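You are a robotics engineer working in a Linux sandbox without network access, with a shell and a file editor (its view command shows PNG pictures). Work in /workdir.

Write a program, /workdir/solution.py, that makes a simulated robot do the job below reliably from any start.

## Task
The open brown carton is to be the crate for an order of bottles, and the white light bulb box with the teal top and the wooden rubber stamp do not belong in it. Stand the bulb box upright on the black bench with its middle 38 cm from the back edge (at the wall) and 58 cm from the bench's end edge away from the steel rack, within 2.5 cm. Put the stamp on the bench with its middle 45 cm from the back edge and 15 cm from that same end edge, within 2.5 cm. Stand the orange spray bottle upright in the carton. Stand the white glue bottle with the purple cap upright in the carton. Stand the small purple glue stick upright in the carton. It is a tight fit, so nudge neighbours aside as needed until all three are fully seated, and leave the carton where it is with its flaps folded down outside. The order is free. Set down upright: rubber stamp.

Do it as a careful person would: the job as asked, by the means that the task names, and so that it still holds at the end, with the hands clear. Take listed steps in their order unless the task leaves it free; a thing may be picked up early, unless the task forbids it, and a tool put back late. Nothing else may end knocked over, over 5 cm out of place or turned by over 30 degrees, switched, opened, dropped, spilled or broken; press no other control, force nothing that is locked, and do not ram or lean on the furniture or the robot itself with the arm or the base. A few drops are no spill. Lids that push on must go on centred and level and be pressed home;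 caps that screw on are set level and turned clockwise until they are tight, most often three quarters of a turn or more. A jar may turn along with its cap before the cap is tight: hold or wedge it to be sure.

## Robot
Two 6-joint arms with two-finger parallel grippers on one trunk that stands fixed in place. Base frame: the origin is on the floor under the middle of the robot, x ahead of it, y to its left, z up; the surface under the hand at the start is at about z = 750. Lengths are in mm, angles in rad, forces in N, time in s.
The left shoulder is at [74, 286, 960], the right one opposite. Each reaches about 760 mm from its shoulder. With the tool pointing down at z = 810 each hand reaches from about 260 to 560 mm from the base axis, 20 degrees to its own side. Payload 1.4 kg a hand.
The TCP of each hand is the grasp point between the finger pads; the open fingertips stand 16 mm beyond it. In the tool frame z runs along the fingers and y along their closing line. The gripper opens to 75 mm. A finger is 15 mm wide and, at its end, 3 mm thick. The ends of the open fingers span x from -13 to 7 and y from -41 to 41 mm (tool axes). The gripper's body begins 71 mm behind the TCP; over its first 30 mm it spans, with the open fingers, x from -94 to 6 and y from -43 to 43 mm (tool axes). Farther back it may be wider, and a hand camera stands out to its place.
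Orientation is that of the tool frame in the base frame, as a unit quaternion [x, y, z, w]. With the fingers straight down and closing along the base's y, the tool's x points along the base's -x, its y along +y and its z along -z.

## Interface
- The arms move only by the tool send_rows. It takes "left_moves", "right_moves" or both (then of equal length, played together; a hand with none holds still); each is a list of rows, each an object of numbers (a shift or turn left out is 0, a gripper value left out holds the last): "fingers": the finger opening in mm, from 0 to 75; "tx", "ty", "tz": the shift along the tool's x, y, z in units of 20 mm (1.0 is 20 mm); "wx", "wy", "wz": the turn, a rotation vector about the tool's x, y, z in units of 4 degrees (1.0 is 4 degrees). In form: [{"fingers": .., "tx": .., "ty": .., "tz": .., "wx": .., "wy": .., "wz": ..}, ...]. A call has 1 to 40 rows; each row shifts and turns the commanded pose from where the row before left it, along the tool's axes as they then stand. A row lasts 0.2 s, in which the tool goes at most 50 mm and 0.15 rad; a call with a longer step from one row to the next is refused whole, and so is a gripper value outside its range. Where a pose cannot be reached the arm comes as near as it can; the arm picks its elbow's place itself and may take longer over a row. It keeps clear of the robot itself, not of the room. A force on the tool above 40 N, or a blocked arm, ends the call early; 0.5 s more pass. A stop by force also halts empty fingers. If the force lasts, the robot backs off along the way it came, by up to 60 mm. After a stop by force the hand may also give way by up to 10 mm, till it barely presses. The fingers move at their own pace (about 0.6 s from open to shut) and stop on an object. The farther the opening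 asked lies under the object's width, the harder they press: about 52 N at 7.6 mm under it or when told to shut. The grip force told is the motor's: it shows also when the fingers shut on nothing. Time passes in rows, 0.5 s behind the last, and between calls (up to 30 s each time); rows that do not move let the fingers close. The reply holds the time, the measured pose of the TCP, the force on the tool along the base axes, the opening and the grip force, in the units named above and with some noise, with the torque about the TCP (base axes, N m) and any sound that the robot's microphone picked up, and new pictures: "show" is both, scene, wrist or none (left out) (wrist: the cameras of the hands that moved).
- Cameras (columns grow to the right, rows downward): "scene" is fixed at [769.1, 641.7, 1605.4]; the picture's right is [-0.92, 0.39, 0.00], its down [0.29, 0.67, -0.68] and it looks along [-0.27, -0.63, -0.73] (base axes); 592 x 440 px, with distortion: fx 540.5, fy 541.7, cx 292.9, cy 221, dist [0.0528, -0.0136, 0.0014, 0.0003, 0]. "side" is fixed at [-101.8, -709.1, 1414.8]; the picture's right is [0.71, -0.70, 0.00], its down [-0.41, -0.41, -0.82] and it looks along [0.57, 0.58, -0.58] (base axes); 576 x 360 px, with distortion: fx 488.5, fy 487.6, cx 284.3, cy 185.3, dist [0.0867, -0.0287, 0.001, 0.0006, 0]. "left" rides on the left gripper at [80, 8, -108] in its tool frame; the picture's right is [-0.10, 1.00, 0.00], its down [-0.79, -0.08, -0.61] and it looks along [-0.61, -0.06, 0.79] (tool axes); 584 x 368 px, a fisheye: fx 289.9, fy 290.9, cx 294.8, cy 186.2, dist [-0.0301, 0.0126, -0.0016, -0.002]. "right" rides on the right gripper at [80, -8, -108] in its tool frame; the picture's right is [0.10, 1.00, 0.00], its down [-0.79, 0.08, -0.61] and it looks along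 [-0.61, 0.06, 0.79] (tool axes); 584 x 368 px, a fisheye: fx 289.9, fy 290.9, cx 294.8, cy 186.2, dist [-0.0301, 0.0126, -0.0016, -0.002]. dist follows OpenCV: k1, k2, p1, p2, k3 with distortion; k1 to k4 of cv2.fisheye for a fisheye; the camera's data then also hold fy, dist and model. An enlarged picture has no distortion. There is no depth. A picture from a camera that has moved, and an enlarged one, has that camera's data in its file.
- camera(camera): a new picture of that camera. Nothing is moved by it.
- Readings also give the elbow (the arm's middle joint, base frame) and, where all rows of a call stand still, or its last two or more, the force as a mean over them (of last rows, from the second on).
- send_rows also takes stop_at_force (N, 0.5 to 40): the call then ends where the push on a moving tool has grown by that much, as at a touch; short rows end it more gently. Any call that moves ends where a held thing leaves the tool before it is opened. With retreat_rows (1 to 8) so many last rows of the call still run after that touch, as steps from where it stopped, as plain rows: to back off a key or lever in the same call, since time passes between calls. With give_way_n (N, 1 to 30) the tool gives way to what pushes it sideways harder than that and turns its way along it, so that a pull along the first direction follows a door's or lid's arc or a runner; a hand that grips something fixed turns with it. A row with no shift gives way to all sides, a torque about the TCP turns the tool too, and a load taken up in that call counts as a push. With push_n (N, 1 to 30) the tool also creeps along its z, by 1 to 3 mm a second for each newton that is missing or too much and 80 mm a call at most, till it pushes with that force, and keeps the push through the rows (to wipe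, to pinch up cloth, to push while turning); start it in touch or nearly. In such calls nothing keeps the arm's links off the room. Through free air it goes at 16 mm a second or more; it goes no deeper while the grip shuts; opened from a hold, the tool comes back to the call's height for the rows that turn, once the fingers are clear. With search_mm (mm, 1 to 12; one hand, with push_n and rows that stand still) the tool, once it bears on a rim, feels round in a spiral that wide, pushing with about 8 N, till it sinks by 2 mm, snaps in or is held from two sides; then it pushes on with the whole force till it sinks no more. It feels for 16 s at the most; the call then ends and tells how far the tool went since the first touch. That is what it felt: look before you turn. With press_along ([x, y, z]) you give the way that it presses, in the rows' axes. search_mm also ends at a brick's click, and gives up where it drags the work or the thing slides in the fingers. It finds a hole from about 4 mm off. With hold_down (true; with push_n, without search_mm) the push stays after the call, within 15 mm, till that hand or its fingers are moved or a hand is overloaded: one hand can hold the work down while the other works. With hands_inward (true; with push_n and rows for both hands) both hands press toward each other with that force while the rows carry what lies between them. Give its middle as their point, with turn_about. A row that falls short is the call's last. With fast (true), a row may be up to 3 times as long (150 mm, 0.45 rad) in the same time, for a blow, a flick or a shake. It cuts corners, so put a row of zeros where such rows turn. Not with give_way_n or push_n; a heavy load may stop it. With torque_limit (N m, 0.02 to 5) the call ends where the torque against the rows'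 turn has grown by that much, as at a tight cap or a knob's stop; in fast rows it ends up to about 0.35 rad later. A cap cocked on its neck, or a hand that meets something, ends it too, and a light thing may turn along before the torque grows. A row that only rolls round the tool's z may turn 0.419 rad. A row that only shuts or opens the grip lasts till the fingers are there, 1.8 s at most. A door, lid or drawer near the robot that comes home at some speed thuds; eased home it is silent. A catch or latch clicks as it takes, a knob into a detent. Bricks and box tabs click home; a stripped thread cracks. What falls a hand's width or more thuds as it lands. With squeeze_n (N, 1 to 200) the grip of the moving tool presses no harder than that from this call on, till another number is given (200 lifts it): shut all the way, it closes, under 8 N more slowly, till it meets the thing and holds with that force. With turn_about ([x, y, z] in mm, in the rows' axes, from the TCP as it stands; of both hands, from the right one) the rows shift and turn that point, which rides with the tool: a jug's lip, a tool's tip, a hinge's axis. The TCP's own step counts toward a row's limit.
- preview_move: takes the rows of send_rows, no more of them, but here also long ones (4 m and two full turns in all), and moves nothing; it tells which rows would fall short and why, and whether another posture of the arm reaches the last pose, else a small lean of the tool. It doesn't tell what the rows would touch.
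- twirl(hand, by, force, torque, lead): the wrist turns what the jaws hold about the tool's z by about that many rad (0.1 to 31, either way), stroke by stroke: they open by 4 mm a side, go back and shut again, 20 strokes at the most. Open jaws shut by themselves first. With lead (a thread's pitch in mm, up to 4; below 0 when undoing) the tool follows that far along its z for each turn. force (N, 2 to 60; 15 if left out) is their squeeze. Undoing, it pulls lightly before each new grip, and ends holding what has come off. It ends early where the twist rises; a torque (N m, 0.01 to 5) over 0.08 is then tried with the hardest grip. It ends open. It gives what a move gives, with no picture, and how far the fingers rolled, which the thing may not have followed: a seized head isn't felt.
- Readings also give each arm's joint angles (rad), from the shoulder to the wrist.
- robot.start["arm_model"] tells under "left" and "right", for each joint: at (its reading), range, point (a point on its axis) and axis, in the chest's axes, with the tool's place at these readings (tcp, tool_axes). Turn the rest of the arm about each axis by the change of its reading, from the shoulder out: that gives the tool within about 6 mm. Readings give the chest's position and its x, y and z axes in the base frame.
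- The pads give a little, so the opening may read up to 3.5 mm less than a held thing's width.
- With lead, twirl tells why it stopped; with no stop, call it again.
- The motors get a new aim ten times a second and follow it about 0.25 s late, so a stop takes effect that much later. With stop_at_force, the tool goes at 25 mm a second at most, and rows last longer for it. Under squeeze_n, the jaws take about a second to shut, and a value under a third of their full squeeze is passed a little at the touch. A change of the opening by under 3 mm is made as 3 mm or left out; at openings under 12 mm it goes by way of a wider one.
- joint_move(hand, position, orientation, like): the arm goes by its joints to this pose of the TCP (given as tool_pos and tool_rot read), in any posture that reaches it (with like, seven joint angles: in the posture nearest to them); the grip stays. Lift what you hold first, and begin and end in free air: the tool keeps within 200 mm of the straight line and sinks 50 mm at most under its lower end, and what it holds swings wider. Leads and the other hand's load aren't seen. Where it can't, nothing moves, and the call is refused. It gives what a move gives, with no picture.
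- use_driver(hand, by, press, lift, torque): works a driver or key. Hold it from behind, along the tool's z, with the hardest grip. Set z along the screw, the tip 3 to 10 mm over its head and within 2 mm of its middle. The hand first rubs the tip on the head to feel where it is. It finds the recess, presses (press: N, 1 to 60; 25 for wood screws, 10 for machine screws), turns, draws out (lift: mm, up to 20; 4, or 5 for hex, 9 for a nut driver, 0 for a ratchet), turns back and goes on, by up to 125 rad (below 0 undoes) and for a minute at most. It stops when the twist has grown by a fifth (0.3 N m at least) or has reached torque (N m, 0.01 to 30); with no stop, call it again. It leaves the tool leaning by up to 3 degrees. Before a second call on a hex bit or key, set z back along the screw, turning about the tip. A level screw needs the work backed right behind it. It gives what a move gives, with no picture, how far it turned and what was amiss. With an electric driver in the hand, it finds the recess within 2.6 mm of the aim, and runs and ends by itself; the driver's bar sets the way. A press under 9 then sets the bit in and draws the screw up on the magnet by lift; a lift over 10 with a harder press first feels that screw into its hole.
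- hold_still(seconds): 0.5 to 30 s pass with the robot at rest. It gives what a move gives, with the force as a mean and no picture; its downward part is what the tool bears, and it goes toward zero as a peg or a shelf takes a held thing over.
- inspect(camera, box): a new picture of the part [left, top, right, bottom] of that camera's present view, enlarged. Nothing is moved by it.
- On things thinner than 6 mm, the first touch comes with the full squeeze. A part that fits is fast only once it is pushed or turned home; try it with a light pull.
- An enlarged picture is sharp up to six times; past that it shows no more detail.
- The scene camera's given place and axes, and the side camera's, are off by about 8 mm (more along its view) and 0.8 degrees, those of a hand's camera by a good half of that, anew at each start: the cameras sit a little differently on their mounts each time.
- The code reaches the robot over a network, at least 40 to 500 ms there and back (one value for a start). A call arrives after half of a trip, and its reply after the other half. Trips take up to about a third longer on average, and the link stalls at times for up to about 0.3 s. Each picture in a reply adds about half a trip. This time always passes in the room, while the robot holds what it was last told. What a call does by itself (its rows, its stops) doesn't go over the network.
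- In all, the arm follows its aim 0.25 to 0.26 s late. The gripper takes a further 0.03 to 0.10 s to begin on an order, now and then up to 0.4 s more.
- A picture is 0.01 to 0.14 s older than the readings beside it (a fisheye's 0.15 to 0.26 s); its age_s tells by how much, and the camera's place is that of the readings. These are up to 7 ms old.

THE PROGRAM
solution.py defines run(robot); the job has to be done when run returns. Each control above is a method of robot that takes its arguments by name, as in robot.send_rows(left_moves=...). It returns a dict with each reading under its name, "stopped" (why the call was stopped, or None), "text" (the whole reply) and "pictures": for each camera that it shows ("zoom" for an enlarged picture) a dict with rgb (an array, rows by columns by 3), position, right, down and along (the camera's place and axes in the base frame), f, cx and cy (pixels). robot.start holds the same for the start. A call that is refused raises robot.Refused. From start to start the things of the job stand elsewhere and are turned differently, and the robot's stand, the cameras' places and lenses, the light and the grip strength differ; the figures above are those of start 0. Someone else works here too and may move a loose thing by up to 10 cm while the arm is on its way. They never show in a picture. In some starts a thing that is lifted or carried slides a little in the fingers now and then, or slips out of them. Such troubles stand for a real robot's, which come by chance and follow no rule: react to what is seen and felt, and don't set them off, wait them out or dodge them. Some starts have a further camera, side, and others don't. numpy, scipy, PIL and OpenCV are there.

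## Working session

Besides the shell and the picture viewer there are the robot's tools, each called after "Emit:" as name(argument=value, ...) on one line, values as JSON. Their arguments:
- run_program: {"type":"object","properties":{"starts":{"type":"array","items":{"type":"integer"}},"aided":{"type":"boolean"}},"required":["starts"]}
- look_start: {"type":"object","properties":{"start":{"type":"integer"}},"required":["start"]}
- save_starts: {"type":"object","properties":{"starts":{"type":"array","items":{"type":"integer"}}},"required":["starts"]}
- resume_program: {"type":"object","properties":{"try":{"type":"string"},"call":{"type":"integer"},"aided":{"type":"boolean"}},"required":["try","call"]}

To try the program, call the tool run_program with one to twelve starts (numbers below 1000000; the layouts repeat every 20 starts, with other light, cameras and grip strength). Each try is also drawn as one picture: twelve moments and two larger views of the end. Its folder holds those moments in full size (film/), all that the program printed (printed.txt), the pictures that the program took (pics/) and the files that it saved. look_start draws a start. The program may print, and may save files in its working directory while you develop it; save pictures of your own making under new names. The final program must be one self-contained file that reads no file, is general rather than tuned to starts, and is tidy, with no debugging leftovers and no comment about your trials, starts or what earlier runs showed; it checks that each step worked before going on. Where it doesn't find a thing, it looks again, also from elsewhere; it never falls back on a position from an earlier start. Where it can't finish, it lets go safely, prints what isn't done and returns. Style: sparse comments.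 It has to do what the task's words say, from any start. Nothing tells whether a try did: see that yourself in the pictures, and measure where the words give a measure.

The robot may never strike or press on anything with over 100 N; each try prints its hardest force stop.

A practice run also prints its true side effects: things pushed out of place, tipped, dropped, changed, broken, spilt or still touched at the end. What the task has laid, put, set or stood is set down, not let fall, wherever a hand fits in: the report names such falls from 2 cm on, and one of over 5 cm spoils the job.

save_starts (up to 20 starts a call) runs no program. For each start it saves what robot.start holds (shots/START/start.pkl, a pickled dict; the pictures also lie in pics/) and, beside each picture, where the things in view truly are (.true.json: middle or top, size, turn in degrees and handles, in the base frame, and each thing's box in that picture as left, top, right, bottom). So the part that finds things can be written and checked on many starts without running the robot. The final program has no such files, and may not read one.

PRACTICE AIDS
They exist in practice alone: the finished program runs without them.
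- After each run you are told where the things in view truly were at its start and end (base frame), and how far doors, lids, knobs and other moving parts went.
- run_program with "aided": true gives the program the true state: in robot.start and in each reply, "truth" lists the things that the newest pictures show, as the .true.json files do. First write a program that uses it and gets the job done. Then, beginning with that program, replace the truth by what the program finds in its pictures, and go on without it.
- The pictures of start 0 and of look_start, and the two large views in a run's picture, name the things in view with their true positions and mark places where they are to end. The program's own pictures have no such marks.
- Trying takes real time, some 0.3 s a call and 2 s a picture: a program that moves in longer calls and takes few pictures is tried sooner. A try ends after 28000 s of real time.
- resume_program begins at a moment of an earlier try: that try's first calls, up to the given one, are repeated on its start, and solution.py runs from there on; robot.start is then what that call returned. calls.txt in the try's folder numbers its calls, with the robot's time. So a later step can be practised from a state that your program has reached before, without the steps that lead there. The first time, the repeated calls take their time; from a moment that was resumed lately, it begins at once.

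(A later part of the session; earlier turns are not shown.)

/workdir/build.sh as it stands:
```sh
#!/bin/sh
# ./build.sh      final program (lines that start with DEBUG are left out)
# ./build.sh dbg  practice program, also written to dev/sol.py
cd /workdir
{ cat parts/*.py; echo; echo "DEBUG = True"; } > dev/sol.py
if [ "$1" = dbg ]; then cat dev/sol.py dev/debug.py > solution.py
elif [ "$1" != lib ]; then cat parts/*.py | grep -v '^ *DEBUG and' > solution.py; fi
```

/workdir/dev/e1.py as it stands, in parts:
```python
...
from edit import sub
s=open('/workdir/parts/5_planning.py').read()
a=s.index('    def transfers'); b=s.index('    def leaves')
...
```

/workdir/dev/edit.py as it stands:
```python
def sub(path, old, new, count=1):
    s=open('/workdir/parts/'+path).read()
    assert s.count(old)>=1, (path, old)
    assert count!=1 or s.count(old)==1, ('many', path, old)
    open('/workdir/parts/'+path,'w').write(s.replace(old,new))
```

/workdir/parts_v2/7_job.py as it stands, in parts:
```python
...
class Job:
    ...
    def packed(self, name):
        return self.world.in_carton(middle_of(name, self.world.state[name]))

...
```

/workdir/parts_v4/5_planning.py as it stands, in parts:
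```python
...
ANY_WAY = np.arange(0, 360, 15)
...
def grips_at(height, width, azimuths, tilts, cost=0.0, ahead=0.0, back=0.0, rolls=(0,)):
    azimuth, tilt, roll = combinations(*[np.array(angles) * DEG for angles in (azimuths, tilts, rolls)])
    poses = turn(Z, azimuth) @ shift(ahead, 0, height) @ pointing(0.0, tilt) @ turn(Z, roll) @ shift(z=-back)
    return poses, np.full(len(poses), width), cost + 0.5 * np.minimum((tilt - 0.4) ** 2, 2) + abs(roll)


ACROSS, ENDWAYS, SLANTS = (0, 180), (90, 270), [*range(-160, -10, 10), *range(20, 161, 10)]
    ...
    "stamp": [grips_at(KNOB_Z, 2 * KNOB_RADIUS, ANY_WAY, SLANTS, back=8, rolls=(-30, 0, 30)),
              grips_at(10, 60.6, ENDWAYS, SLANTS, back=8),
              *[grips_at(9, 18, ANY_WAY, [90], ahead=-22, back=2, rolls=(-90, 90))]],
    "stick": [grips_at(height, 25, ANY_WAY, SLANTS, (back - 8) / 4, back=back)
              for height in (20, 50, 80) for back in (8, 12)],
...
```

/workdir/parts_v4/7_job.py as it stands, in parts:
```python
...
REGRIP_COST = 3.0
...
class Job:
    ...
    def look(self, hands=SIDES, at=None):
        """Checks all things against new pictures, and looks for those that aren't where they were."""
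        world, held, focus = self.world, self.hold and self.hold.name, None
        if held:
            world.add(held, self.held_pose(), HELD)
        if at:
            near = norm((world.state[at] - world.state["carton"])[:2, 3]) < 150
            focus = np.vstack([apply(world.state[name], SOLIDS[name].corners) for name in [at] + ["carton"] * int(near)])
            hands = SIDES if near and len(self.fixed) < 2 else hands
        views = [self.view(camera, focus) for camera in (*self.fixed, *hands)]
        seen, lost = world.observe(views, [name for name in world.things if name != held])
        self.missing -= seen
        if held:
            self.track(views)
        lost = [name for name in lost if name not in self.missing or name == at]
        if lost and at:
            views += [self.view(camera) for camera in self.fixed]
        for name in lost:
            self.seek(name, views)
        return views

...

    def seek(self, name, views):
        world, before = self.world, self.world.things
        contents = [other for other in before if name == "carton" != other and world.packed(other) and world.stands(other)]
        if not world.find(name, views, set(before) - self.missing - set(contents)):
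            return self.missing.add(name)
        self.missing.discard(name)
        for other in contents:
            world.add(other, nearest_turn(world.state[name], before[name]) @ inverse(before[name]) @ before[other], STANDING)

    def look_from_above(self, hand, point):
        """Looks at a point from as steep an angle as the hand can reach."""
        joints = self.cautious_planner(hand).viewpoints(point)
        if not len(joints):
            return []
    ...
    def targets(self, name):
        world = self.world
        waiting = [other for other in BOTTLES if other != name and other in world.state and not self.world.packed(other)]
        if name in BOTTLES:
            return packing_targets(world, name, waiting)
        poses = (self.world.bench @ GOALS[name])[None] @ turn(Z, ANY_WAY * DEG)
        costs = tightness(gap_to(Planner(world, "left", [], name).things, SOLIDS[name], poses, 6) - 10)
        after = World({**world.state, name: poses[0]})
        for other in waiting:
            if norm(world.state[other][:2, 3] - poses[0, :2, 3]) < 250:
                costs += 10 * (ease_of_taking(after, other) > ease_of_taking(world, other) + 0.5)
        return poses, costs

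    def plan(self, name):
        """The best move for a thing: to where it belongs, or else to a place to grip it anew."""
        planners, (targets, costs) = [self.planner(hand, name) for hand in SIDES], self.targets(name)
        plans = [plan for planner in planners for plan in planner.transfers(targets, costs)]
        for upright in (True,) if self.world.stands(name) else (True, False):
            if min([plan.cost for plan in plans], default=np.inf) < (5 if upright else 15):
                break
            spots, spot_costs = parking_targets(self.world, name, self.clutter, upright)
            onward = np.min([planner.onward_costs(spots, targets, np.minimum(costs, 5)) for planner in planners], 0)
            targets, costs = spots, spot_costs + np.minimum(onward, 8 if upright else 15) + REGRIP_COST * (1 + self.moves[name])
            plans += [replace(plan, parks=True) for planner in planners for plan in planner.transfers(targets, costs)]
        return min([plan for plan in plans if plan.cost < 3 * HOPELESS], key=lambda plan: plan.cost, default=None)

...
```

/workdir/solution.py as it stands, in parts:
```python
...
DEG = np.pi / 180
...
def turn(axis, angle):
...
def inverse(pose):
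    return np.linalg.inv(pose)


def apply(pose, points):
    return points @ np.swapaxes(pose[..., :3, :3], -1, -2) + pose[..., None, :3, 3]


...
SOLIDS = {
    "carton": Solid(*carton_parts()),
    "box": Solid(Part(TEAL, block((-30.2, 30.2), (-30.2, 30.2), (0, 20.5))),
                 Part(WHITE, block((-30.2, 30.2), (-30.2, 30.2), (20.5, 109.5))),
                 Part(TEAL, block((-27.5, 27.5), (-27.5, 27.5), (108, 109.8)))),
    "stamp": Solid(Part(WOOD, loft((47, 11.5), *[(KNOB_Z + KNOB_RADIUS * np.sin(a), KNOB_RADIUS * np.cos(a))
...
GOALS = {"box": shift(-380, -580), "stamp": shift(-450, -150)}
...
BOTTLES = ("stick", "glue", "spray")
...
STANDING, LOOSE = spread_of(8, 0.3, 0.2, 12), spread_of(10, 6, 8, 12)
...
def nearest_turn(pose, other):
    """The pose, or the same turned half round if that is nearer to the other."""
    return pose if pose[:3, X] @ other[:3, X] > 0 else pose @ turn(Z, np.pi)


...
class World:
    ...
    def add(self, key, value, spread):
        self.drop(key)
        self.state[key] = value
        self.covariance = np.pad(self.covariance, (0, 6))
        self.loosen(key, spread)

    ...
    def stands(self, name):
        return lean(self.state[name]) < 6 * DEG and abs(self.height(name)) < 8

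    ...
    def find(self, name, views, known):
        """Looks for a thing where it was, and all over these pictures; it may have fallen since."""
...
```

```bash
cd /workdir && export OMP_NUM_THREADS=1 OPENBLAS_NUM_THREADS=1 && ./build.sh lib && cd dev && (timeout 500 python t_lie.py stamp 0 12 > /tmp/a.txt & timeout 500 python t_lie.py stamp 12 24 > /tmp/b.txt; wait); cat /tmp/a.txt /tmp/b.txt
```

```text
ok   stamp 0 L 17 [ 280. -262.] top→-156 gap 40 rPL 1.9+8.2 t90 z10 | l 2.0+1.1 t40 z68 8s
ok   stamp 1 L 9 [720. 157.] top→-38 gap 40 lPL 2.3+19.1 t140 z4 | lPL 2.0+12.9 t120 z6 | l 8.8+4.4 t60 z62 7s
ok   stamp 2 L 16 [ 509. -198.] top→9 gap 3 rPL 3.5+9.3 t100 z61 | r 1.8+1.1 t60 z66 4s
ok   stamp 3 L 16 [392.  43.] top→175 gap 27 l 2.6+1.1 t60 z66 1s
ok   stamp 4 L 14 [528. 208.] top→-98 gap 40 lPL 1.6+7.6 t90 z10 | l 1.5+1.1 t60 z66 4s
ok   stamp 5 L 13 [606. 201.] top→96 gap 40 l 2.9+1.6 t40 z68 1s
ok   stamp 6 L 8 [ 392. -113.] top→-94 gap 40 rP 3.4+5.4 t50 z67 | l 1.0+0.9 t30 z62 3s
ok   stamp 7 L 18 [598. 232.] top→-170 gap 40 lP 2.3+4.4 t50 z67 | l 0.9+0.8 t35 z62 3s
ok   stamp 8 L 14 [591. 278.] top→25 gap 40 lPL 1.9+7.7 t100 z9 | l 1.6+1.1 t60 z66 3s
ok   stamp 9 L 8 [351. 156.] top→168 gap 40 rP 1.9+4.9 t70 z65 | l 0.7+0.7 t20 z62 5s
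ok   stamp 10 L 15 [ 459. -123.] top→95 gap 38 rPL 3.3+9.1 t100 z61 | rPL 1.5+12.5 t80 z11 | r 4.4+1.5 t70 z65 14s
ok   stamp 11 L 2 [ 487. -281.] top→-37 gap 40 rP 4.7+4.9 t70 z65 | l 1.6+1.0 t55 z62 2s
ok   stamp 12 L 12 [609. 171.] top→-22 gap 40 lPL 2.0+7.9 t110 z7 | l 1.5+1.1 t60 z66 5s
ok   stamp 13 L 17 [518. 285.] top→-157 gap 40 l 4.1+1.2 t60 z66 2s
ok   stamp 14 L 3 [388. 223.] top→141 gap 40 l 2.4+1.1 t50 z67 1s
ok   stamp 15 L 18 [687. 268.] top→34 gap 40 lPL 2.1+8.1 t130 z5 | l 4.7+1.6 t70 z65 5s
ok   stamp 16 L 10 [448. -94.] top→-19 gap 15 rPL 7.9+9.3 t90 z62 | r 3.0+2.7 t70 z65 7s
ok   stamp 17 L 14 [ 421. -144.] top→-90 gap 5 r 18.3+2.1 t70 z65 10s
ok   stamp 18 L 17 [611. 318.] top→11 gap 40 lPL 2.1+8.0 t120 z6 | l 2.2+1.3 t60 z66 3s
ok   stamp 19 L 11 [547. 292.] top→9 gap 40 lPL 2.3+7.9 t100 z61 | l 1.7+1.5 t70 z65 3s
ok   stamp 20 L 17 [294. -21.] top→164 gap 15 rPL 8.2+9.7 t90 z62 | l 3.3+1.2 t50 z67 9s
ok   stamp 21 L 6 [558. 302.] top→166 gap 40 l 10.7+3.0 t60 z66 2s
ok   stamp 22 L 15 [372. 165.] top→76 gap 40 l 1.5+1.1 t60 z66 1s
ok   stamp 23 L 0 [536. 149.] top→-44 gap 40 lPL 2.0+7.6 t90 z10 | l 1.5+1.1 t60 z66 5s
```

```bash
cd /workdir && python - <<'E'
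import sys; sys.path.insert(0,'dev')
from edit import sub
sub('5_planning.py','''              grips_at(10, 60.6, ENDWAYS, SLANTS, back=8),
              *[grips_at(9, 18, ANY_WAY, [90], ahead=-22, back=2, rolls=(-90, 90))]],
''','''              grips_at(10, 60.6, ENDWAYS, SLANTS, back=8)],
''')
sub('7_job.py','''            focus = np.vstack([apply(world.state[name], SOLIDS[name].corners) for name in [at] + ["carton"] * int(near)])
''','''            names = (at, "carton") if near else (at,)
            focus = np.vstack([apply(world.state[name], SOLIDS[name].corners) for name in names])
''')
sub('7_job.py','''    def seek(self, name, views):
        world, before = self.world, self.world.things
        contents = [other for other in before if name == "carton" != other and world.packed(other) and world.stands(other)]
        if not world.find(name, views, set(before) - self.missing - set(contents)):
            return self.missing.add(name)
        self.missing.discard(name)
        for other in contents:
            world.add(other, nearest_turn(world.state[name], before[name]) @ inverse(before[name]) @ before[other], STANDING)
''','''    def seek(self, name, views):
        """Finds a thing anew. What stands in the carton moves along with it."""
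        world, before = self.world, self.world.things
        contents = [other for other in before
                    if name == "carton" and other != name and world.packed(other) and world.stands(other)]
        if not world.find(name, views, set(before) - self.missing - set(contents)):
            self.missing.add(name)
            return
        self.missing.discard(name)
        for other in contents:
            carried = nearest_turn(world.state[name], before[name]) @ inverse(before[name])
            world.add(other, carried @ before[other], STANDING)
''')
sub('7_job.py','''        waiting = [other for other in BOTTLES if other != name and other in world.state and not self.world.packed(other)]
''','''        waiting = [other for other in BOTTLES if other != name and other in world.state and not world.packed(other)]
''')
sub('7_job.py','''        poses = (self.world.bench @ GOALS[name])[None] @ turn(Z, ANY_WAY * DEG)
''','''        poses = (world.bench @ GOALS[name])[None] @ turn(Z, ANY_WAY * DEG)
''')
sub('7_job.py','''            targets, costs = spots, spot_costs + np.minimum(onward, 8 if upright else 15) + REGRIP_COST * (1 + self.moves[name])
''','''            targets = spots
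            costs = spot_costs + np.minimum(onward, 8 if upright else 15) + REGRIP_COST * (1 + self.moves[name])
''')
E
./build.sh && awk 'length > 120 {print FILENAME": "FNR": "length": "$0}' solution.py; ./build.sh dbg; grep -n "_DRILL\b" solution.py
```

```text
2075:_DRILL = True
2084:        _S['drills'] = dict(tip=names[:2], move=names[2:4]) if _DRILL else dict(tip=[], move=[])
```

Emit:
run_program(starts=[84,86,87,89,92,93,98,99,101,104,110,117], aided=true)

```text
start 84: the program ran to its end; ended at 762 s after 390 calls; force stops 0; side effects: none; picture: runs/015_start84/film.png
truly, at the start (base frame, mm): light bulb box middle [452.0, -28.0, 808.0], turned -90.0 degrees; black bench top top [760.0, -10.0, 750.0], turned -90.0 degrees; rubber stamp middle [501.0, 21.0, 792.0], turned -90.0 degrees; small spray bottle middle [453.0, 244.0, 862.0], turned 71.0 degrees; glue bottle middle [357.0, -296.0, 837.0], turned 138.0 degrees; glue stick middle [568.0, -132.0, 798.0], turned 86.0 degrees; small spray bottle trigger middle [443.0, 215.0, 930.0], turned to -0.0 degrees (shut 0.0, open 20.0); order carton left flap middle [439.0, 41.0, 846.0], turned to 255.0 degrees (shut 0.0, open 125.0); order carton front flap middle [414.0, -66.0, 843.0], turned to 255.0 degrees (shut 0.0, open 125.0); order carton back flap middle [546.0, 66.0, 843.0], turned to 255.0 degrees (shut 0.0, open 125.0); order carton middle [480.0, 0.0, 810.0], turned -45.0 degrees; order carton right flap middle [521.0, -41.0, 846.0], turned to 255.0 degrees (shut 0.0, open 125.0)
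truly, at the end (base frame, mm): light bulb box middle [671.0, -178.0, 805.0], turned -164.0 degrees; black bench top top [760.0, -10.0, 750.0], turned -90.0 degrees; rubber stamp middle [598.0, 247.0, 789.0], turned -90.0 degrees; small spray bottle middle [489.0, 26.0, 866.0], turned -5.0 degrees; glue bottle middle [438.0, -31.0, 841.0], turned -51.0 degrees; glue stick middle [485.0, -26.0, 802.0], turned 17.0 degrees; order carton front flap middle [400.0, -63.0, 843.0], turned to 255.0 degrees (shut 0.0, open 125.0); small spray bottle trigger middle [458.0, 29.0, 934.0], turned to -0.0 degrees (shut 0.0, open 20.0)
truly, parts that move: small spray bottle trigger turns from 0 (shut) to 20 (open) degrees: -0 at the start, -0 to -0 on the way, -0 at the end; order carton left flap turns from 0 (shut) to 125 (open) degrees: 255 at the start, 255 to 255 on the way, 255 at the end; order carton front flap turns from 0 (shut) to 125 (open) degrees: 255 at the start, 255 to 255 on the way, 255 at the end; order carton back flap turns from 0 (shut) to 125 (open) degrees: 255 at the start, 255 to 255 on the way, 255 at the end; order carton right flap turns from 0 (shut) to 125 (open) degrees: 255 at the start, 254.8 to 255 on the way, 254.8 at the end; tape dispenser hub spring slides from 0 (shut) to 3 (open) mm: 1.1 at the start, 1.1 to 1.1 on the way, 1.1 at the end; tape dispenser guard turns from 10 (shut) to 80 (open) degrees: 0 at the start, 0 to 0 on the way, 0 at the end; top bench pedestal drawer slides from 0 (shut) to 335 (open) mm: 0 at the start, 0 to 0 on the way, 0 at the end
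Trouble: drill: dropped.
uble: stopped in row 8 (right hand): the held thing left the tool; the commanded pose is now the measured one.
uble: stopped in row 5 (right hand): the held thing left the tool; the commanded pose is now the measured one.
Trouble: the spray bottle has moved.
All done.
calls 390 pics 219 t 762 cpu 95

start 86: the program ran to its end; ended at 786 s after 374 calls; force stops 0; side effects: none; picture: runs/015_start86/film.png
truly, at the start (base frame, mm): light bulb box middle [452.0, 22.0, 808.0], turned -90.0 degrees; black bench top top [760.0, 40.0, 750.0], turned -90.0 degrees; rubber stamp middle [501.0, 71.0, 792.0], turned -90.0 degrees; small spray bottle middle [417.0, 294.0, 862.0], turned -84.0 degrees; glue bottle middle [341.0, -243.0, 837.0], turned 177.0 degrees; glue stick middle [684.0, -242.0, 798.0], turned -90.0 degrees; order carton front flap middle [414.0, -16.0, 843.0], turned to 255.0 degrees (shut 0.0, open 125.0); order carton left flap middle [439.0, 91.0, 846.0], turned to 255.0 degrees (shut 0.0, open 125.0); small spray bottle trigger middle [414.0, 325.0, 930.0], turned to -0.0 degrees (shut 0.0, open 20.0); order carton right flap middle [521.0, 9.0, 846.0], turned to 255.0 degrees (shut 0.0, open 125.0); order carton middle [480.0, 50.0, 810.0], turned -45.0 degrees; order carton back flap middle [546.0, 116.0, 843.0], turned to 255.0 degrees (shut 0.0, open 125.0)
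truly, at the end (base frame, mm): light bulb box middle [675.0, -132.0, 805.0], turned 106.0 degrees; black bench top top [760.0, 40.0, 750.0], turned -90.0 degrees; rubber stamp middle [603.0, 295.0, 789.0], turned -75.0 degrees; small spray bottle middle [514.0, 80.0, 866.0], turned -180.0 degrees; glue bottle middle [443.0, 16.0, 841.0], turned 135.0 degrees; glue stick middle [488.0, 28.0, 802.0], turned -135.0 degrees; order carton left flap middle [439.0, 91.0, 846.0], turned to 255.0 degrees (shut 0.0, open 125.0); small spray bottle trigger middle [545.0, 80.0, 934.0], turned to -0.0 degrees (shut 0.0, open 20.0)
truly, parts that move: order carton front flap turns from 0 (shut) to 125 (open) degrees: 255 at the start, 255 to 255 on the way, 255 at the end; order carton left flap turns from 0 (shut) to 125 (open) degrees: 255 at the start, 255 to 255 on the way, 255 at the end; small spray bottle trigger turns from 0 (shut) to 20 (open) degrees: -0 at the start, -0 to -0 on the way, -0 at the end; order carton right flap turns from 0 (shut) to 125 (open) degrees: 255 at the start, 255 to 255 on the way, 255 at the end; order carton back flap turns from 0 (shut) to 125 (open) degrees: 255 at the start, 255 to 255 on the way, 255 at the end; tape dispenser hub spring slides from 0 (shut) to 3 (open) mm: 1.1 at the start, 1.1 to 1.1 on the way, 1.1 at the end; tape dispenser guard turns from 10 (shut) to 80 (open) degrees: 0 at the start, 0 to 0 on the way, 0 at the end; tape dispenser roller turns from 0 (shut) to 360 (open) degrees: -0 at the start, -0 to -0 on the way, -0 at the end
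Trouble: drill: dropped.
Trouble: drill: dropped.
All done.
calls 374 pics 202 t 785 cpu 74

start 87: the program ran to its end; ended at 749 s after 367 calls; force stops 0; side effects: spray tipped; picture: runs/015_start87/film.png
truly, at the start (base frame, mm): light bulb box middle [452.0, 72.0, 808.0], turned -90.0 degrees; black bench top top [760.0, 90.0, 750.0], turned -90.0 degrees; rubber stamp middle [501.0, 121.0, 792.0], turned -90.0 degrees; small spray bottle middle [362.0, 348.0, 862.0], turned -9.0 degrees; glue bottle middle [381.0, -179.0, 837.0], turned -104.0 degrees; glue stick middle [663.0, -271.0, 798.0], turned -69.0 degrees; small spray bottle trigger middle [331.0, 353.0, 930.0], turned to -0.0 degrees (shut 0.0, open 20.0); order carton front flap middle [414.0, 34.0, 843.0], turned to 255.0 degrees (shut 0.0, open 125.0); order carton left flap middle [439.0, 141.0, 846.0], turned to 255.0 degrees (shut 0.0, open 125.0); order carton right flap middle [521.0, 59.0, 846.0], turned to 255.0 degrees (shut 0.0, open 125.0); order carton middle [480.0, 100.0, 810.0], turned -45.0 degrees; order carton back flap middle [546.0, 166.0, 843.0], turned to 255.0 degrees (shut 0.0, open 125.0)
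truly, at the end (base frame, mm): light bulb box middle [677.0, -78.0, 805.0], turned 60.0 degrees; black bench top top [760.0, 90.0, 750.0], turned -90.0 degrees; rubber stamp middle [606.0, 350.0, 789.0], turned -45.0 degrees; small spray bottle middle [320.0, 501.0, 769.0], turned 171.0 degrees; glue bottle middle [442.0, 69.0, 841.0], turned -59.0 degrees; glue stick middle [497.0, 74.0, 802.0], turned 16.0 degrees; order carton left flap middle [439.0, 141.0, 846.0], turned to 255.0 degrees (shut 0.0, open 125.0); small spray bottle trigger middle [361.0, 562.0, 757.0], turned to -0.0 degrees (shut 0.0, open 20.0); order carton back flap middle [546.0, 166.0, 843.0], turned to 255.0 degrees (shut 0.0, open 125.0)
truly, parts that move: small spray bottle trigger turns from 0 (shut) to 20 (open) degrees: -0 at the start, -0 to -0 on the way, -0 at the end; order carton front flap turns from 0 (shut) to 125 (open) degrees: 255 at the start, 255 to 255 on the way, 255 at the end; order carton left flap turns from 0 (shut) to 125 (open) degrees: 255 at the start, 255 to 255 on the way, 255 at the end; order carton right flap turns from 0 (shut) to 125 (open) degrees: 255 at the start, 255 to 255 on the way, 255 at the end; order carton back flap turns from 0 (shut) to 125 (open) degrees: 255 at the start, 255 to 255 on the way, 255 at the end; tape dispenser hub spring slides from 0 (shut) to 3 (open) mm: 1.1 at the start, 1.1 to 1.1 on the way, 1.1 at the end; tape dispenser guard turns from 10 (shut) to 80 (open) degrees: 0 at the start, 0 to 0 on the way, 0 at the end
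Trouble: drill: dropped.
Trouble: drill: dropped.
Trouble: the spray bottle has moved.
Not in place: spray bottle.
calls 367 pics 200 t 748 cpu 94

start 89: the program ran to its end; ended at 834 s after 453 calls; force stops 0; side effects: none; picture: runs/015_start89/film.png
truly, at the start (base frame, mm): light bulb box middle [502.0, -78.0, 808.0], turned -90.0 degrees; black bench top top [810.0, -60.0, 750.0], turned -90.0 degrees; rubber stamp middle [551.0, -29.0, 792.0], turned -90.0 degrees; small spray bottle middle [457.0, 148.0, 862.0], turned -66.0 degrees; glue bottle middle [426.0, -308.0, 837.0], turned 144.0 degrees; glue stick middle [743.0, -291.0, 798.0], turned -148.0 degrees; small spray bottle trigger middle [444.0, 176.0, 930.0], turned to -0.0 degrees (shut 0.0, open 20.0); order carton front flap middle [464.0, -116.0, 843.0], turned to 255.0 degrees (shut 0.0, open 125.0); order carton left flap middle [489.0, -9.0, 846.0], turned to 255.0 degrees (shut 0.0, open 125.0); order carton right flap middle [571.0, -91.0, 846.0], turned to 255.0 degrees (shut 0.0, open 125.0); order carton middle [530.0, -50.0, 810.0], turned -45.0 degrees; order carton back flap middle [596.0, 16.0, 843.0], turned to 255.0 degrees (shut 0.0, open 125.0)
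truly, at the end (base frame, mm): light bulb box middle [721.0, -230.0, 805.0], turned -75.0 degrees; black bench top top [810.0, -60.0, 750.0], turned -90.0 degrees; rubber stamp middle [652.0, 202.0, 789.0], turned -61.0 degrees; small spray bottle middle [551.0, -19.0, 866.0], turned -16.0 degrees; glue bottle middle [497.0, -76.0, 841.0], turned 88.0 degrees; glue stick middle [545.0, -76.0, 802.0], turned 163.0 degrees; order carton front flap middle [462.0, -115.0, 843.0], turned to 255.0 degrees (shut 0.0, open 125.0)
truly, parts that move: small spray bottle trigger turns from 0 (shut) to 20 (open) degrees: -0 at the start, -0 to -0 on the way, -0 at the end; order carton front flap turns from 0 (shut) to 125 (open) degrees: 255 at the start, 255 to 255 on the way, 255 at the end; order carton left flap turns from 0 (shut) to 125 (open) degrees: 255 at the start, 255 to 255 on the way, 255 at the end; order carton right flap turns from 0 (shut) to 125 (open) degrees: 255 at the start, 255 to 255.1 on the way, 255.1 at the end; order carton back flap turns from 0 (shut) to 125 (open) degrees: 255 at the start, 255 to 255 on the way, 255 at the end; tape dispenser hub spring slides from 0 (shut) to 3 (open) mm: 1.1 at the start, 1.1 to 1.1 on the way, 1.1 at the end; tape dispenser guard turns from 10 (shut) to 80 (open) degrees: 0 at the start, 0 to 0 on the way, 0 at the end; tape dispenser roller turns from 0 (shut) to 360 (open) degrees: -0 at the start, -0 to -0 on the way, -0 at the end
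Trouble: drill: dropped.
Trouble: drill: dropped.
Trouble: the spray bottle has moved.
All done.
calls 453 pics 243 t 834 cpu 92

start 92: the program ran to its end; ended at 638 s after 274 calls; force stops 0; side effects: light bulb box was let fall 3 cm into its place; rubber stamp was let fall 3 cm into its place; picture: runs/015_start92/film.png
truly, at the start (base frame, mm): light bulb box middle [402.0, -78.0, 808.0], turned -90.0 degrees; black bench top top [710.0, -60.0, 750.0], turned -90.0 degrees; rubber stamp middle [451.0, -29.0, 792.0], turned -90.0 degrees; small spray bottle middle [323.0, 241.0, 862.0], turned -103.0 degrees; glue bottle middle [434.0, -415.0, 837.0], turned -42.0 degrees; glue stick middle [510.0, -432.0, 798.0], turned -125.0 degrees; order carton left flap middle [389.0, -9.0, 846.0], turned to 255.0 degrees (shut 0.0, open 125.0); order carton front flap middle [364.0, -116.0, 843.0], turned to 255.0 degrees (shut 0.0, open 125.0); small spray bottle trigger middle [330.0, 271.0, 930.0], turned to -0.0 degrees (shut 0.0, open 20.0); order carton middle [430.0, -50.0, 810.0], turned -45.0 degrees; order carton back flap middle [496.0, 16.0, 843.0], turned to 255.0 degrees (shut 0.0, open 125.0); order carton right flap middle [471.0, -91.0, 846.0], turned to 255.0 degrees (shut 0.0, open 125.0); sponge middle [540.0, -515.0, 766.0]
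truly, at the end (base frame, mm): light bulb box middle [621.0, -226.0, 805.0], turned -73.0 degrees; black bench top top [710.0, -60.0, 750.0], turned -90.0 degrees; rubber stamp middle [551.0, 197.0, 789.0], turned -59.0 degrees; small spray bottle middle [464.0, -24.0, 866.0], turned -180.0 degrees; glue bottle middle [398.0, -80.0, 841.0], turned 105.0 degrees; glue stick middle [445.0, -75.0, 802.0], turned -75.0 degrees; order carton front flap middle [364.0, -116.0, 843.0], turned to 255.0 degrees (shut 0.0, open 125.0); order carton right flap middle [471.0, -91.0, 846.0], turned to 255.0 degrees (shut 0.0, open 125.0); small spray bottle trigger middle [495.0, -24.0, 934.0], turned to -0.0 degrees (shut 0.0, open 20.0); order carton left flap middle [389.0, -9.0, 846.0], turned to 255.0 degrees (shut 0.0, open 125.0)
truly, parts that move: order carton left flap turns from 0 (shut) to 125 (open) degrees: 255 at the start, 255 to 255 on the way, 255 at the end; order carton front flap turns from 0 (shut) to 125 (open) degrees: 255 at the start, 255 to 255 on the way, 255 at the end; small spray bottle trigger turns from 0 (shut) to 20 (open) degrees: -0 at the start, -0 to -0 on the way, -0 at the end; order carton back flap turns from 0 (shut) to 125 (open) degrees: 255 at the start, 255 to 255 on the way, 255 at the end; order carton right flap turns from 0 (shut) to 125 (open) degrees: 255 at the start, 255 to 255 on the way, 255 at the end; tape dispenser hub spring slides from 0 (shut) to 3 (open) mm: 1.1 at the start, 1.1 to 1.1 on the way, 1.1 at the end; tape dispenser guard turns from 10 (shut) to 80 (open) degrees: 0 at the start, 0 to 0 on the way, 0 at the end
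Trouble: drill: dropped.
Trouble: drill: dropped.
Trouble: the glue stick has moved.
Trouble: the glue bottle has moved.
All done.
calls 274 pics 153 t 637 cpu 52

start 93: the program ran to its end; ended at 778 s after 414 calls; force stops 0; side effects: none; picture: runs/015_start93/film.png
truly, at the start (base frame, mm): light bulb box middle [452.0, -128.0, 808.0], turned -90.0 degrees; black bench top top [760.0, -110.0, 750.0], turned -90.0 degrees; rubber stamp middle [501.0, -79.0, 792.0], turned -90.0 degrees; small spray bottle middle [462.0, 205.0, 862.0], turned -78.0 degrees; glue bottle middle [412.0, -248.0, 837.0], turned 5.0 degrees; glue stick middle [607.0, -471.0, 798.0], turned 83.0 degrees; order carton front flap middle [414.0, -166.0, 843.0], turned to 255.0 degrees (shut 0.0, open 125.0); order carton left flap middle [439.0, -59.0, 846.0], turned to 255.0 degrees (shut 0.0, open 125.0); small spray bottle trigger middle [456.0, 235.0, 930.0], turned to -0.0 degrees (shut 0.0, open 20.0); order carton right flap middle [521.0, -141.0, 846.0], turned to 255.0 degrees (shut 0.0, open 125.0); order carton middle [480.0, -100.0, 810.0], turned -45.0 degrees; order carton back flap middle [546.0, -34.0, 843.0], turned to 255.0 degrees (shut 0.0, open 125.0); sponge middle [590.0, -565.0, 766.0]
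truly, at the end (base frame, mm): light bulb box middle [668.0, -273.0, 805.0], turned -95.0 degrees; black bench top top [760.0, -110.0, 750.0], turned -90.0 degrees; rubber stamp middle [600.0, 159.0, 789.0], turned -15.0 degrees; small spray bottle middle [447.0, -127.0, 866.0], turned -45.0 degrees; glue bottle middle [510.0, -65.0, 841.0], turned 179.0 degrees; glue stick middle [505.0, -110.0, 802.0], turned -26.0 degrees; small spray bottle trigger middle [425.0, -105.0, 934.0], turned to -0.0 degrees (shut 0.0, open 20.0); order carton front flap middle [414.0, -163.0, 843.0], turned to 255.0 degrees (shut 0.0, open 125.0); order carton right flap middle [522.0, -140.0, 846.0], turned to 255.0 degrees (shut 0.0, open 125.0); order carton left flap middle [440.0, -56.0, 846.0], turned to 255.0 degrees (shut 0.0, open 125.0)
truly, parts that move: order carton front flap turns from 0 (shut) to 125 (open) degrees: 255 at the start, 255 to 255 on the way, 255 at the end; order carton left flap turns from 0 (shut) to 125 (open) degrees: 255 at the start, 255 to 255 on the way, 255 at the end; small spray bottle trigger turns from 0 (shut) to 20 (open) degrees: -0 at the start, -0 to -0 on the way, -0 at the end; order carton right flap turns from 0 (shut) to 125 (open) degrees: 255 at the start, 255 to 255 on the way, 255 at the end; order carton back flap turns from 0 (shut) to 125 (open) degrees: 255 at the start, 255 to 255 on the way, 255 at the end; tape dispenser hub spring slides from 0 (shut) to 3 (open) mm: 1.1 at the start, 1.1 to 1.1 on the way, 1.1 at the end; tape dispenser guard turns from 10 (shut) to 80 (open) degrees: 0 at the start, 0 to 0 on the way, 0 at the end
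Trouble: drill: dropped.
Trouble: drill: dropped.
Trouble: the spray bottle has moved.
All done.
calls 414 pics 225 t 778 cpu 77

start 98: the program ran to its end; ended at 895 s after 434 calls; force stops 0; side effects: none; picture: runs/015_start98/film.png
truly, at the start (base frame, mm): light bulb box middle [502.0, -28.0, 808.0], turned -90.0 degrees; black bench top top [810.0, -10.0, 750.0], turned -90.0 degrees; rubber stamp middle [551.0, 21.0, 792.0], turned -90.0 degrees; small spray bottle middle [361.0, 273.0, 862.0], turned -116.0 degrees; glue bottle middle [504.0, -284.0, 837.0], turned -177.0 degrees; glue stick middle [572.0, -143.0, 798.0], turned -20.0 degrees; small spray bottle trigger middle [374.0, 300.0, 930.0], turned to -0.0 degrees (shut 0.0, open 20.0); order carton front flap middle [464.0, -66.0, 843.0], turned to 255.0 degrees (shut 0.0, open 125.0); order carton left flap middle [489.0, 41.0, 846.0], turned to 255.0 degrees (shut 0.0, open 125.0); order carton right flap middle [571.0, -41.0, 846.0], turned to 255.0 degrees (shut 0.0, open 125.0); order carton middle [530.0, 0.0, 810.0], turned -45.0 degrees; order carton back flap middle [596.0, 66.0, 843.0], turned to 255.0 degrees (shut 0.0, open 125.0)
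truly, at the end (base frame, mm): light bulb box middle [712.0, -184.0, 805.0], turned -75.0 degrees; black bench top top [810.0, -10.0, 750.0], turned -90.0 degrees; rubber stamp middle [646.0, 246.0, 789.0], turned -1.0 degrees; small spray bottle middle [568.0, 26.0, 866.0], turned 165.0 degrees; glue bottle middle [499.0, -33.0, 841.0], turned -59.0 degrees; glue stick middle [544.0, -24.0, 802.0], turned 7.0 degrees; order carton front flap middle [464.0, -66.0, 843.0], turned to 255.0 degrees (shut 0.0, open 125.0)
truly, parts that move: small spray bottle trigger turns from 0 (shut) to 20 (open) degrees: -0 at the start, -0 to -0 on the way, -0 at the end; order carton front flap turns from 0 (shut) to 125 (open) degrees: 255 at the start, 255 to 255 on the way, 255 at the end; order carton left flap turns from 0 (shut) to 125 (open) degrees: 255 at the start, 255 to 255 on the way, 255 at the end; order carton right flap turns from 0 (shut) to 125 (open) degrees: 255 at the start, 255 to 255 on the way, 255 at the end; order carton back flap turns from 0 (shut) to 125 (open) degrees: 255 at the start, 255 to 255 on the way, 255 at the end; tape dispenser hub spring slides from 0 (shut) to 3 (open) mm: 1.1 at the start, 1.1 to 1.1 on the way, 1.1 at the end; tape dispenser guard turns from 10 (shut) to 80 (open) degrees: 0 at the start, 0 to 0 on the way, 0 at the end; top bench pedestal drawer slides from 0 (shut) to 335 (open) mm: 0 at the start, 0 to 0 on the way, 0 at the end
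Trouble: drill: dropped.
Trouble: the bulb box has moved.
Trouble: the glue stick has moved.
Trouble: drill: dropped.
All done.
calls 434 pics 237 t 895 cpu 89

start 99: the program ran to its end; ended at 1100 s after 456 calls; force stops 0; side effects: glue tipped; glue on the floor; glue was dropped, not set down; picture: runs/015_start99/film.png
truly, at the start (base frame, mm): light bulb box middle [502.0, 22.0, 808.0], turned -90.0 degrees; black bench top top [810.0, 40.0, 750.0], turned -90.0 degrees; rubber stamp middle [551.0, 71.0, 792.0], turned -90.0 degrees; small spray bottle middle [517.0, 360.0, 862.0], turned -161.0 degrees; glue bottle middle [424.0, -238.0, 837.0], turned -98.0 degrees; glue stick middle [643.0, -154.0, 798.0], turned -168.0 degrees; order carton front flap middle [464.0, -16.0, 843.0], turned to 255.0 degrees (shut 0.0, open 125.0); order carton left flap middle [489.0, 91.0, 846.0], turned to 255.0 degrees (shut 0.0, open 125.0); order carton right flap middle [571.0, 9.0, 846.0], turned to 255.0 degrees (shut 0.0, open 125.0); order carton middle [530.0, 50.0, 810.0], turned -45.0 degrees; order carton back flap middle [596.0, 116.0, 843.0], turned to 255.0 degrees (shut 0.0, open 125.0); small spray bottle trigger middle [546.0, 370.0, 930.0], turned to -0.0 degrees (shut 0.0, open 20.0)
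truly, at the end (base frame, mm): light bulb box middle [714.0, -126.0, 805.0], turned -164.0 degrees; black bench top top [810.0, 40.0, 750.0], turned -90.0 degrees; rubber stamp middle [650.0, 307.0, 789.0], turned -30.0 degrees; small spray bottle middle [508.0, 11.0, 866.0], turned 136.0 degrees; glue bottle middle [215.0, -219.0, 21.0], turned 102.0 degrees; glue stick middle [554.0, 38.0, 802.0], turned 151.0 degrees; order carton left flap middle [488.0, 90.0, 846.0], turned to 255.0 degrees (shut 0.0, open 125.0)
truly, parts that move: order carton front flap turns from 0 (shut) to 125 (open) degrees: 255 at the start, 255 to 255 on the way, 255 at the end; order carton left flap turns from 0 (shut) to 125 (open) degrees: 255 at the start, 255 to 255 on the way, 255 at the end; order carton right flap turns from 0 (shut) to 125 (open) degrees: 255 at the start, 255 to 255 on the way, 255 at the end; order carton back flap turns from 0 (shut) to 125 (open) degrees: 255 at the start, 255 to 255 on the way, 255 at the end; small spray bottle trigger turns from 0 (shut) to 20 (open) degrees: -0 at the start, -0 to -0 on the way, -0 at the end; tape dispenser hub spring slides from 0 (shut) to 3 (open) mm: 1.1 at the start, 1.1 to 1.1 on the way, 1.1 at the end; tape dispenser guard turns from 10 (shut) to 80 (open) degrees: 0 at the start, 0 to 0 on the way, 0 at the end; tape dispenser roller turns from 0 (shut) to 360 (open) degrees: -0 at the start, -0 to -0 on the way, -0 at the end
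Trouble: drill: dropped.
Trouble: drill: dropped.
Trouble: the spray bottle has moved.
Not in place: glue bottle.
calls 456 pics 239 t 1100 cpu 96

start 101: the program ran to its end; ended at 954 s after 451 calls; force stops 0; side effects: none; picture: runs/015_start101/film.png
truly, at the start (base frame, mm): light bulb box middle [402.0, 22.0, 808.0], turned -90.0 degrees; black bench top top [710.0, 40.0, 750.0], turned -90.0 degrees; rubber stamp middle [451.0, 71.0, 792.0], turned -90.0 degrees; small spray bottle middle [320.0, 239.0, 862.0], turned 166.0 degrees; glue bottle middle [376.0, -227.0, 837.0], turned -126.0 degrees; glue stick middle [478.0, -126.0, 798.0], turned -12.0 degrees; small spray bottle trigger middle [350.0, 232.0, 930.0], turned to -0.0 degrees (shut 0.0, open 20.0); order carton left flap middle [389.0, 91.0, 846.0], turned to 255.0 degrees (shut 0.0, open 125.0); order carton front flap middle [364.0, -16.0, 843.0], turned to 255.0 degrees (shut 0.0, open 125.0); order carton back flap middle [496.0, 116.0, 843.0], turned to 255.0 degrees (shut 0.0, open 125.0); order carton middle [430.0, 50.0, 810.0], turned -45.0 degrees; order carton right flap middle [471.0, 9.0, 846.0], turned to 255.0 degrees (shut 0.0, open 125.0); sponge middle [540.0, -415.0, 766.0]
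truly, at the end (base frame, mm): light bulb box middle [612.0, -134.0, 805.0], turned -150.0 degrees; black bench top top [710.0, 40.0, 750.0], turned -90.0 degrees; rubber stamp middle [552.0, 296.0, 789.0], turned -46.0 degrees; small spray bottle middle [464.0, 74.0, 866.0], turned -180.0 degrees; glue bottle middle [396.0, 14.0, 841.0], turned -45.0 degrees; glue stick middle [444.0, 25.0, 802.0], turned -1.0 degrees; order carton left flap middle [389.0, 91.0, 846.0], turned to 255.0 degrees (shut 0.0, open 125.0); small spray bottle trigger middle [495.0, 75.0, 934.0], turned to -0.0 degrees (shut 0.0, open 20.0); order carton back flap middle [495.0, 115.0, 843.0], turned to 255.0 degrees (shut 0.0, open 125.0); order carton front flap middle [364.0, -16.0, 843.0], turned to 255.0 degrees (shut 0.0, open 125.0); sponge middle [540.0, -415.0, 766.0]
truly, parts that move: small spray bottle trigger turns from 0 (shut) to 20 (open) degrees: -0 at the start, -0 to -0 on the way, -0 at the end; order carton left flap turns from 0 (shut) to 125 (open) degrees: 255 at the start, 255 to 255 on the way, 255 at the end; order carton front flap turns from 0 (shut) to 125 (open) degrees: 255 at the start, 255 to 255 on the way, 255 at the end; order carton back flap turns from 0 (shut) to 125 (open) degrees: 255 at the start, 255 to 255 on the way, 255 at the end; order carton right flap turns from 0 (shut) to 125 (open) degrees: 255 at the start, 255 to 255 on the way, 255 at the end; tape dispenser hub spring slides from 0 (shut) to 3 (open) mm: 1.1 at the start, 1.1 to 1.1 on the way, 1.1 at the end; tape dispenser guard turns from 10 (shut) to 80 (open) degrees: 0 at the start, 0 to 0 on the way, 0 at the end; top bench pedestal drawer slides from 0 (shut) to 335 (open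) mm: 0 at the start, 0 to 0 on the way, 0 at the end
Trouble: drill: dropped.
Trouble: drill: dropped.
Trouble: the spray bottle has moved.
All done.
calls 451 pics 250 t 954 cpu 105

start 104: the program ran to its end; ended at 712 s after 448 calls; force stops 0; side effects: none; picture: runs/015_start104/film.png
truly, at the start (base frame, mm): light bulb box middle [452.0, -28.0, 808.0], turned -90.0 degrees; black bench top top [760.0, -10.0, 750.0], turned -90.0 degrees; rubber stamp middle [501.0, 21.0, 792.0], turned -90.0 degrees; small spray bottle middle [453.0, 244.0, 862.0], turned 71.0 degrees; glue bottle middle [357.0, -296.0, 837.0], turned 138.0 degrees; glue stick middle [568.0, -132.0, 798.0], turned 86.0 degrees; small spray bottle trigger middle [443.0, 215.0, 930.0], turned to -0.0 degrees (shut 0.0, open 20.0); order carton front flap middle [414.0, -66.0, 843.0], turned to 255.0 degrees (shut 0.0, open 125.0); order carton left flap middle [439.0, 41.0, 846.0], turned to 255.0 degrees (shut 0.0, open 125.0); order carton right flap middle [521.0, -41.0, 846.0], turned to 255.0 degrees (shut 0.0, open 125.0); order carton middle [480.0, 0.0, 810.0], turned -45.0 degrees; order carton back flap middle [546.0, 66.0, 843.0], turned to 255.0 degrees (shut 0.0, open 125.0)
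truly, at the end (base frame, mm): light bulb box middle [671.0, -177.0, 805.0], turned -164.0 degrees; black bench top top [760.0, -10.0, 750.0], turned -90.0 degrees; rubber stamp middle [596.0, 249.0, 789.0], turned -90.0 degrees; small spray bottle middle [501.0, 27.0, 866.0], turned 1.0 degrees; glue bottle middle [444.0, -32.0, 841.0], turned 120.0 degrees; glue stick middle [494.0, -23.0, 802.0], turned 49.0 degrees; order carton front flap middle [415.0, -66.0, 843.0], turned to 255.0 degrees (shut 0.0, open 125.0); small spray bottle trigger middle [470.0, 26.0, 934.0], turned to -0.0 degrees (shut 0.0, open 20.0)
truly, parts that move: small spray bottle trigger turns from 0 (shut) to 20 (open) degrees: -0 at the start, -0 to -0 on the way, -0 at the end; order carton front flap turns from 0 (shut) to 125 (open) degrees: 255 at the start, 255 to 255 on the way, 255 at the end; order carton left flap turns from 0 (shut) to 125 (open) degrees: 255 at the start, 255 to 255 on the way, 255 at the end; order carton right flap turns from 0 (shut) to 125 (open) degrees: 255 at the start, 255 to 255 on the way, 255 at the end; order carton back flap turns from 0 (shut) to 125 (open) degrees: 255 at the start, 255 to 255 on the way, 255 at the end; tape dispenser hub spring slides from 0 (shut) to 3 (open) mm: 1.1 at the start, 1.1 to 1.1 on the way, 1.1 at the end; tape dispenser guard turns from 10 (shut) to 80 (open) degrees: 0 at the start, 0 to 0 on the way, 0 at the end
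Trouble: drill: dropped.
Trouble: the glue bottle has moved.
Trouble: stopped in row 39 (right hand): the arm was blocked; the commanded pose is now the measured one.
Trouble: stopped in row 10 (right hand): the arm was blocked; the commanded pose is now the measured one.
Trouble: the hand was held up.
Trouble: a pose was out of reach.
All done.
calls 448 pics 276 t 712 cpu 93

start 110: the program ran to its end; ended at 775 s after 409 calls; force stops 0; side effects: none; picture: runs/015_start110/film.png
truly, at the start (base frame, mm): light bulb box middle [352.0, -28.0, 808.0], turned -90.0 degrees; black bench top top [660.0, -10.0, 750.0], turned -90.0 degrees; rubber stamp middle [401.0, 21.0, 792.0], turned -90.0 degrees; small spray bottle middle [368.0, 186.0, 862.0], turned 67.0 degrees; glue bottle middle [250.0, -317.0, 837.0], turned -136.0 degrees; glue stick middle [429.0, -303.0, 798.0], turned 31.0 degrees; small spray bottle trigger middle [356.0, 158.0, 930.0], turned to -0.0 degrees (shut 0.0, open 20.0); order carton left flap middle [339.0, 41.0, 846.0], turned to 255.0 degrees (shut 0.0, open 125.0); order carton front flap middle [314.0, -66.0, 843.0], turned to 255.0 degrees (shut 0.0, open 125.0); order carton right flap middle [421.0, -41.0, 846.0], turned to 255.0 degrees (shut 0.0, open 125.0); order carton middle [380.0, 0.0, 810.0], turned -45.0 degrees; order carton back flap middle [446.0, 66.0, 843.0], turned to 255.0 degrees (shut 0.0, open 125.0); sponge middle [490.0, -465.0, 766.0]
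truly, at the end (base frame, mm): light bulb box middle [563.0, -179.0, 805.0], turned -74.0 degrees; black bench top top [660.0, -10.0, 750.0], turned -90.0 degrees; rubber stamp middle [498.0, 252.0, 789.0], turned -91.0 degrees; small spray bottle middle [392.0, 23.0, 866.0], turned 15.0 degrees; glue bottle middle [344.0, -36.0, 841.0], turned -44.0 degrees; glue stick middle [392.0, -27.0, 802.0], turned 7.0 degrees; order carton front flap middle [314.0, -66.0, 843.0], turned to 255.0 degrees (shut 0.0, open 125.0); small spray bottle trigger middle [363.0, 15.0, 934.0], turned to -0.0 degrees (shut 0.0, open 20.0); sponge middle [490.0, -465.0, 766.0]; order carton left flap middle [339.0, 41.0, 846.0], turned to 255.0 degrees (shut 0.0, open 125.0); order carton right flap middle [421.0, -41.0, 846.0], turned to 255.0 degrees (shut 0.0, open 125.0); order carton back flap middle [446.0, 66.0, 843.0], turned to 255.0 degrees (shut 0.0, open 125.0)
truly, parts that move: small spray bottle trigger turns from 0 (shut) to 20 (open) degrees: -0 at the start, -0 to -0 on the way, -0 at the end; order carton left flap turns from 0 (shut) to 125 (open) degrees: 255 at the start, 255 to 255 on the way, 255 at the end; order carton front flap turns from 0 (shut) to 125 (open) degrees: 255 at the start, 255 to 255 on the way, 255 at the end; order carton right flap turns from 0 (shut) to 125 (open) degrees: 255 at the start, 255 to 255 on the way, 255 at the end; order carton back flap turns from 0 (shut) to 125 (open) degrees: 255 at the start, 255 to 255 on the way, 255 at the end; tape dispenser hub spring slides from 0 (shut) to 3 (open) mm: 1.1 at the start, 1.1 to 1.1 on the way, 1.1 at the end; tape dispenser guard turns from 10 (shut) to 80 (open) degrees: 0 at the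 start, 0 to 0 on the way, 0 at the end; tape dispenser roller turns from 0 (shut) to 360 (open) degrees: -0 at the start, -0 to -0 on the way, -0 at the end
Trouble: drill: dropped.
Trouble: drill: dropped.
Trouble: the spray bottle has moved.
All done.
calls 409 pics 227 t 775 cpu 101

start 117: the program ran to its end; ended at 788 s after 377 calls; force stops 0; side effects: none; picture: runs/015_start117/film.png
truly, at the start (base frame, mm): light bulb box middle [402.0, 22.0, 808.0], turned -90.0 degrees; black bench top top [710.0, 40.0, 750.0], turned -90.0 degrees; rubber stamp middle [451.0, 71.0, 792.0], turned -90.0 degrees; small spray bottle middle [369.0, 286.0, 862.0], turned 31.0 degrees; glue bottle middle [256.0, -130.0, 837.0], turned -112.0 degrees; glue stick middle [552.0, -146.0, 798.0], turned -103.0 degrees; order carton front flap middle [364.0, -16.0, 843.0], turned to 255.0 degrees (shut 0.0, open 125.0); small spray bottle trigger middle [342.0, 270.0, 930.0], turned to -0.0 degrees (shut 0.0, open 20.0); order carton left flap middle [389.0, 91.0, 846.0], turned to 255.0 degrees (shut 0.0, open 125.0); order carton right flap middle [471.0, 9.0, 846.0], turned to 255.0 degrees (shut 0.0, open 125.0); order carton middle [430.0, 50.0, 810.0], turned -45.0 degrees; order carton back flap middle [496.0, 116.0, 843.0], turned to 255.0 degrees (shut 0.0, open 125.0); sponge middle [540.0, -415.0, 766.0]
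truly, at the end (base frame, mm): light bulb box middle [617.0, -127.0, 805.0], turned -164.0 degrees; black bench top top [710.0, 40.0, 750.0], turned -90.0 degrees; rubber stamp middle [549.0, 301.0, 789.0], turned -15.0 degrees; small spray bottle middle [446.0, 76.0, 866.0], turned -1.0 degrees; glue bottle middle [400.0, 19.0, 841.0], turned -75.0 degrees; glue stick middle [445.0, 28.0, 802.0], turned -130.0 degrees; small spray bottle trigger middle [415.0, 76.0, 934.0], turned to -0.0 degrees (shut 0.0, open 20.0); order carton left flap middle [389.0, 91.0, 846.0], turned to 255.0 degrees (shut 0.0, open 125.0); order carton back flap middle [496.0, 116.0, 843.0], turned to 255.0 degrees (shut 0.0, open 125.0); order carton front flap middle [364.0, -16.0, 843.0], turned to 255.0 degrees (shut 0.0, open 125.0); sponge middle [540.0, -415.0, 766.0]; order carton middle [430.0, 50.0, 810.0], turned -45.0 degrees
truly, parts that move: order carton front flap turns from 0 (shut) to 125 (open) degrees: 255 at the start, 255 to 255 on the way, 255 at the end; small spray bottle trigger turns from 0 (shut) to 20 (open) degrees: -0 at the start, -0 to -0 on the way, -0 at the end; order carton left flap turns from 0 (shut) to 125 (open) degrees: 255 at the start, 255 to 255 on the way, 255 at the end; order carton right flap turns from 0 (shut) to 125 (open) degrees: 255 at the start, 255 to 255 on the way, 255 at the end; order carton back flap turns from 0 (shut) to 125 (open) degrees: 255 at the start, 255 to 255 on the way, 255 at the end; tape dispenser hub spring slides from 0 (shut) to 3 (open) mm: 1.1 at the start, 1.1 to 1.1 on the way, 1.1 at the end; tape dispenser guard turns from 10 (shut) to 80 (open) degrees: 0 at the start, 0 to 0 on the way, 0 at the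 end; tape dispenser roller turns from 0 (shut) to 360 (open) degrees: -0 at the start, -0 to -0 on the way, -0 at the end
Trouble: drill: dropped.
uble: stopped in row 7 (right hand): the held thing left the tool; the commanded pose is now the measured one.
Trouble: the spray bottle has moved.
All done.
calls 377 pics 209 t 788 cpu 87
```

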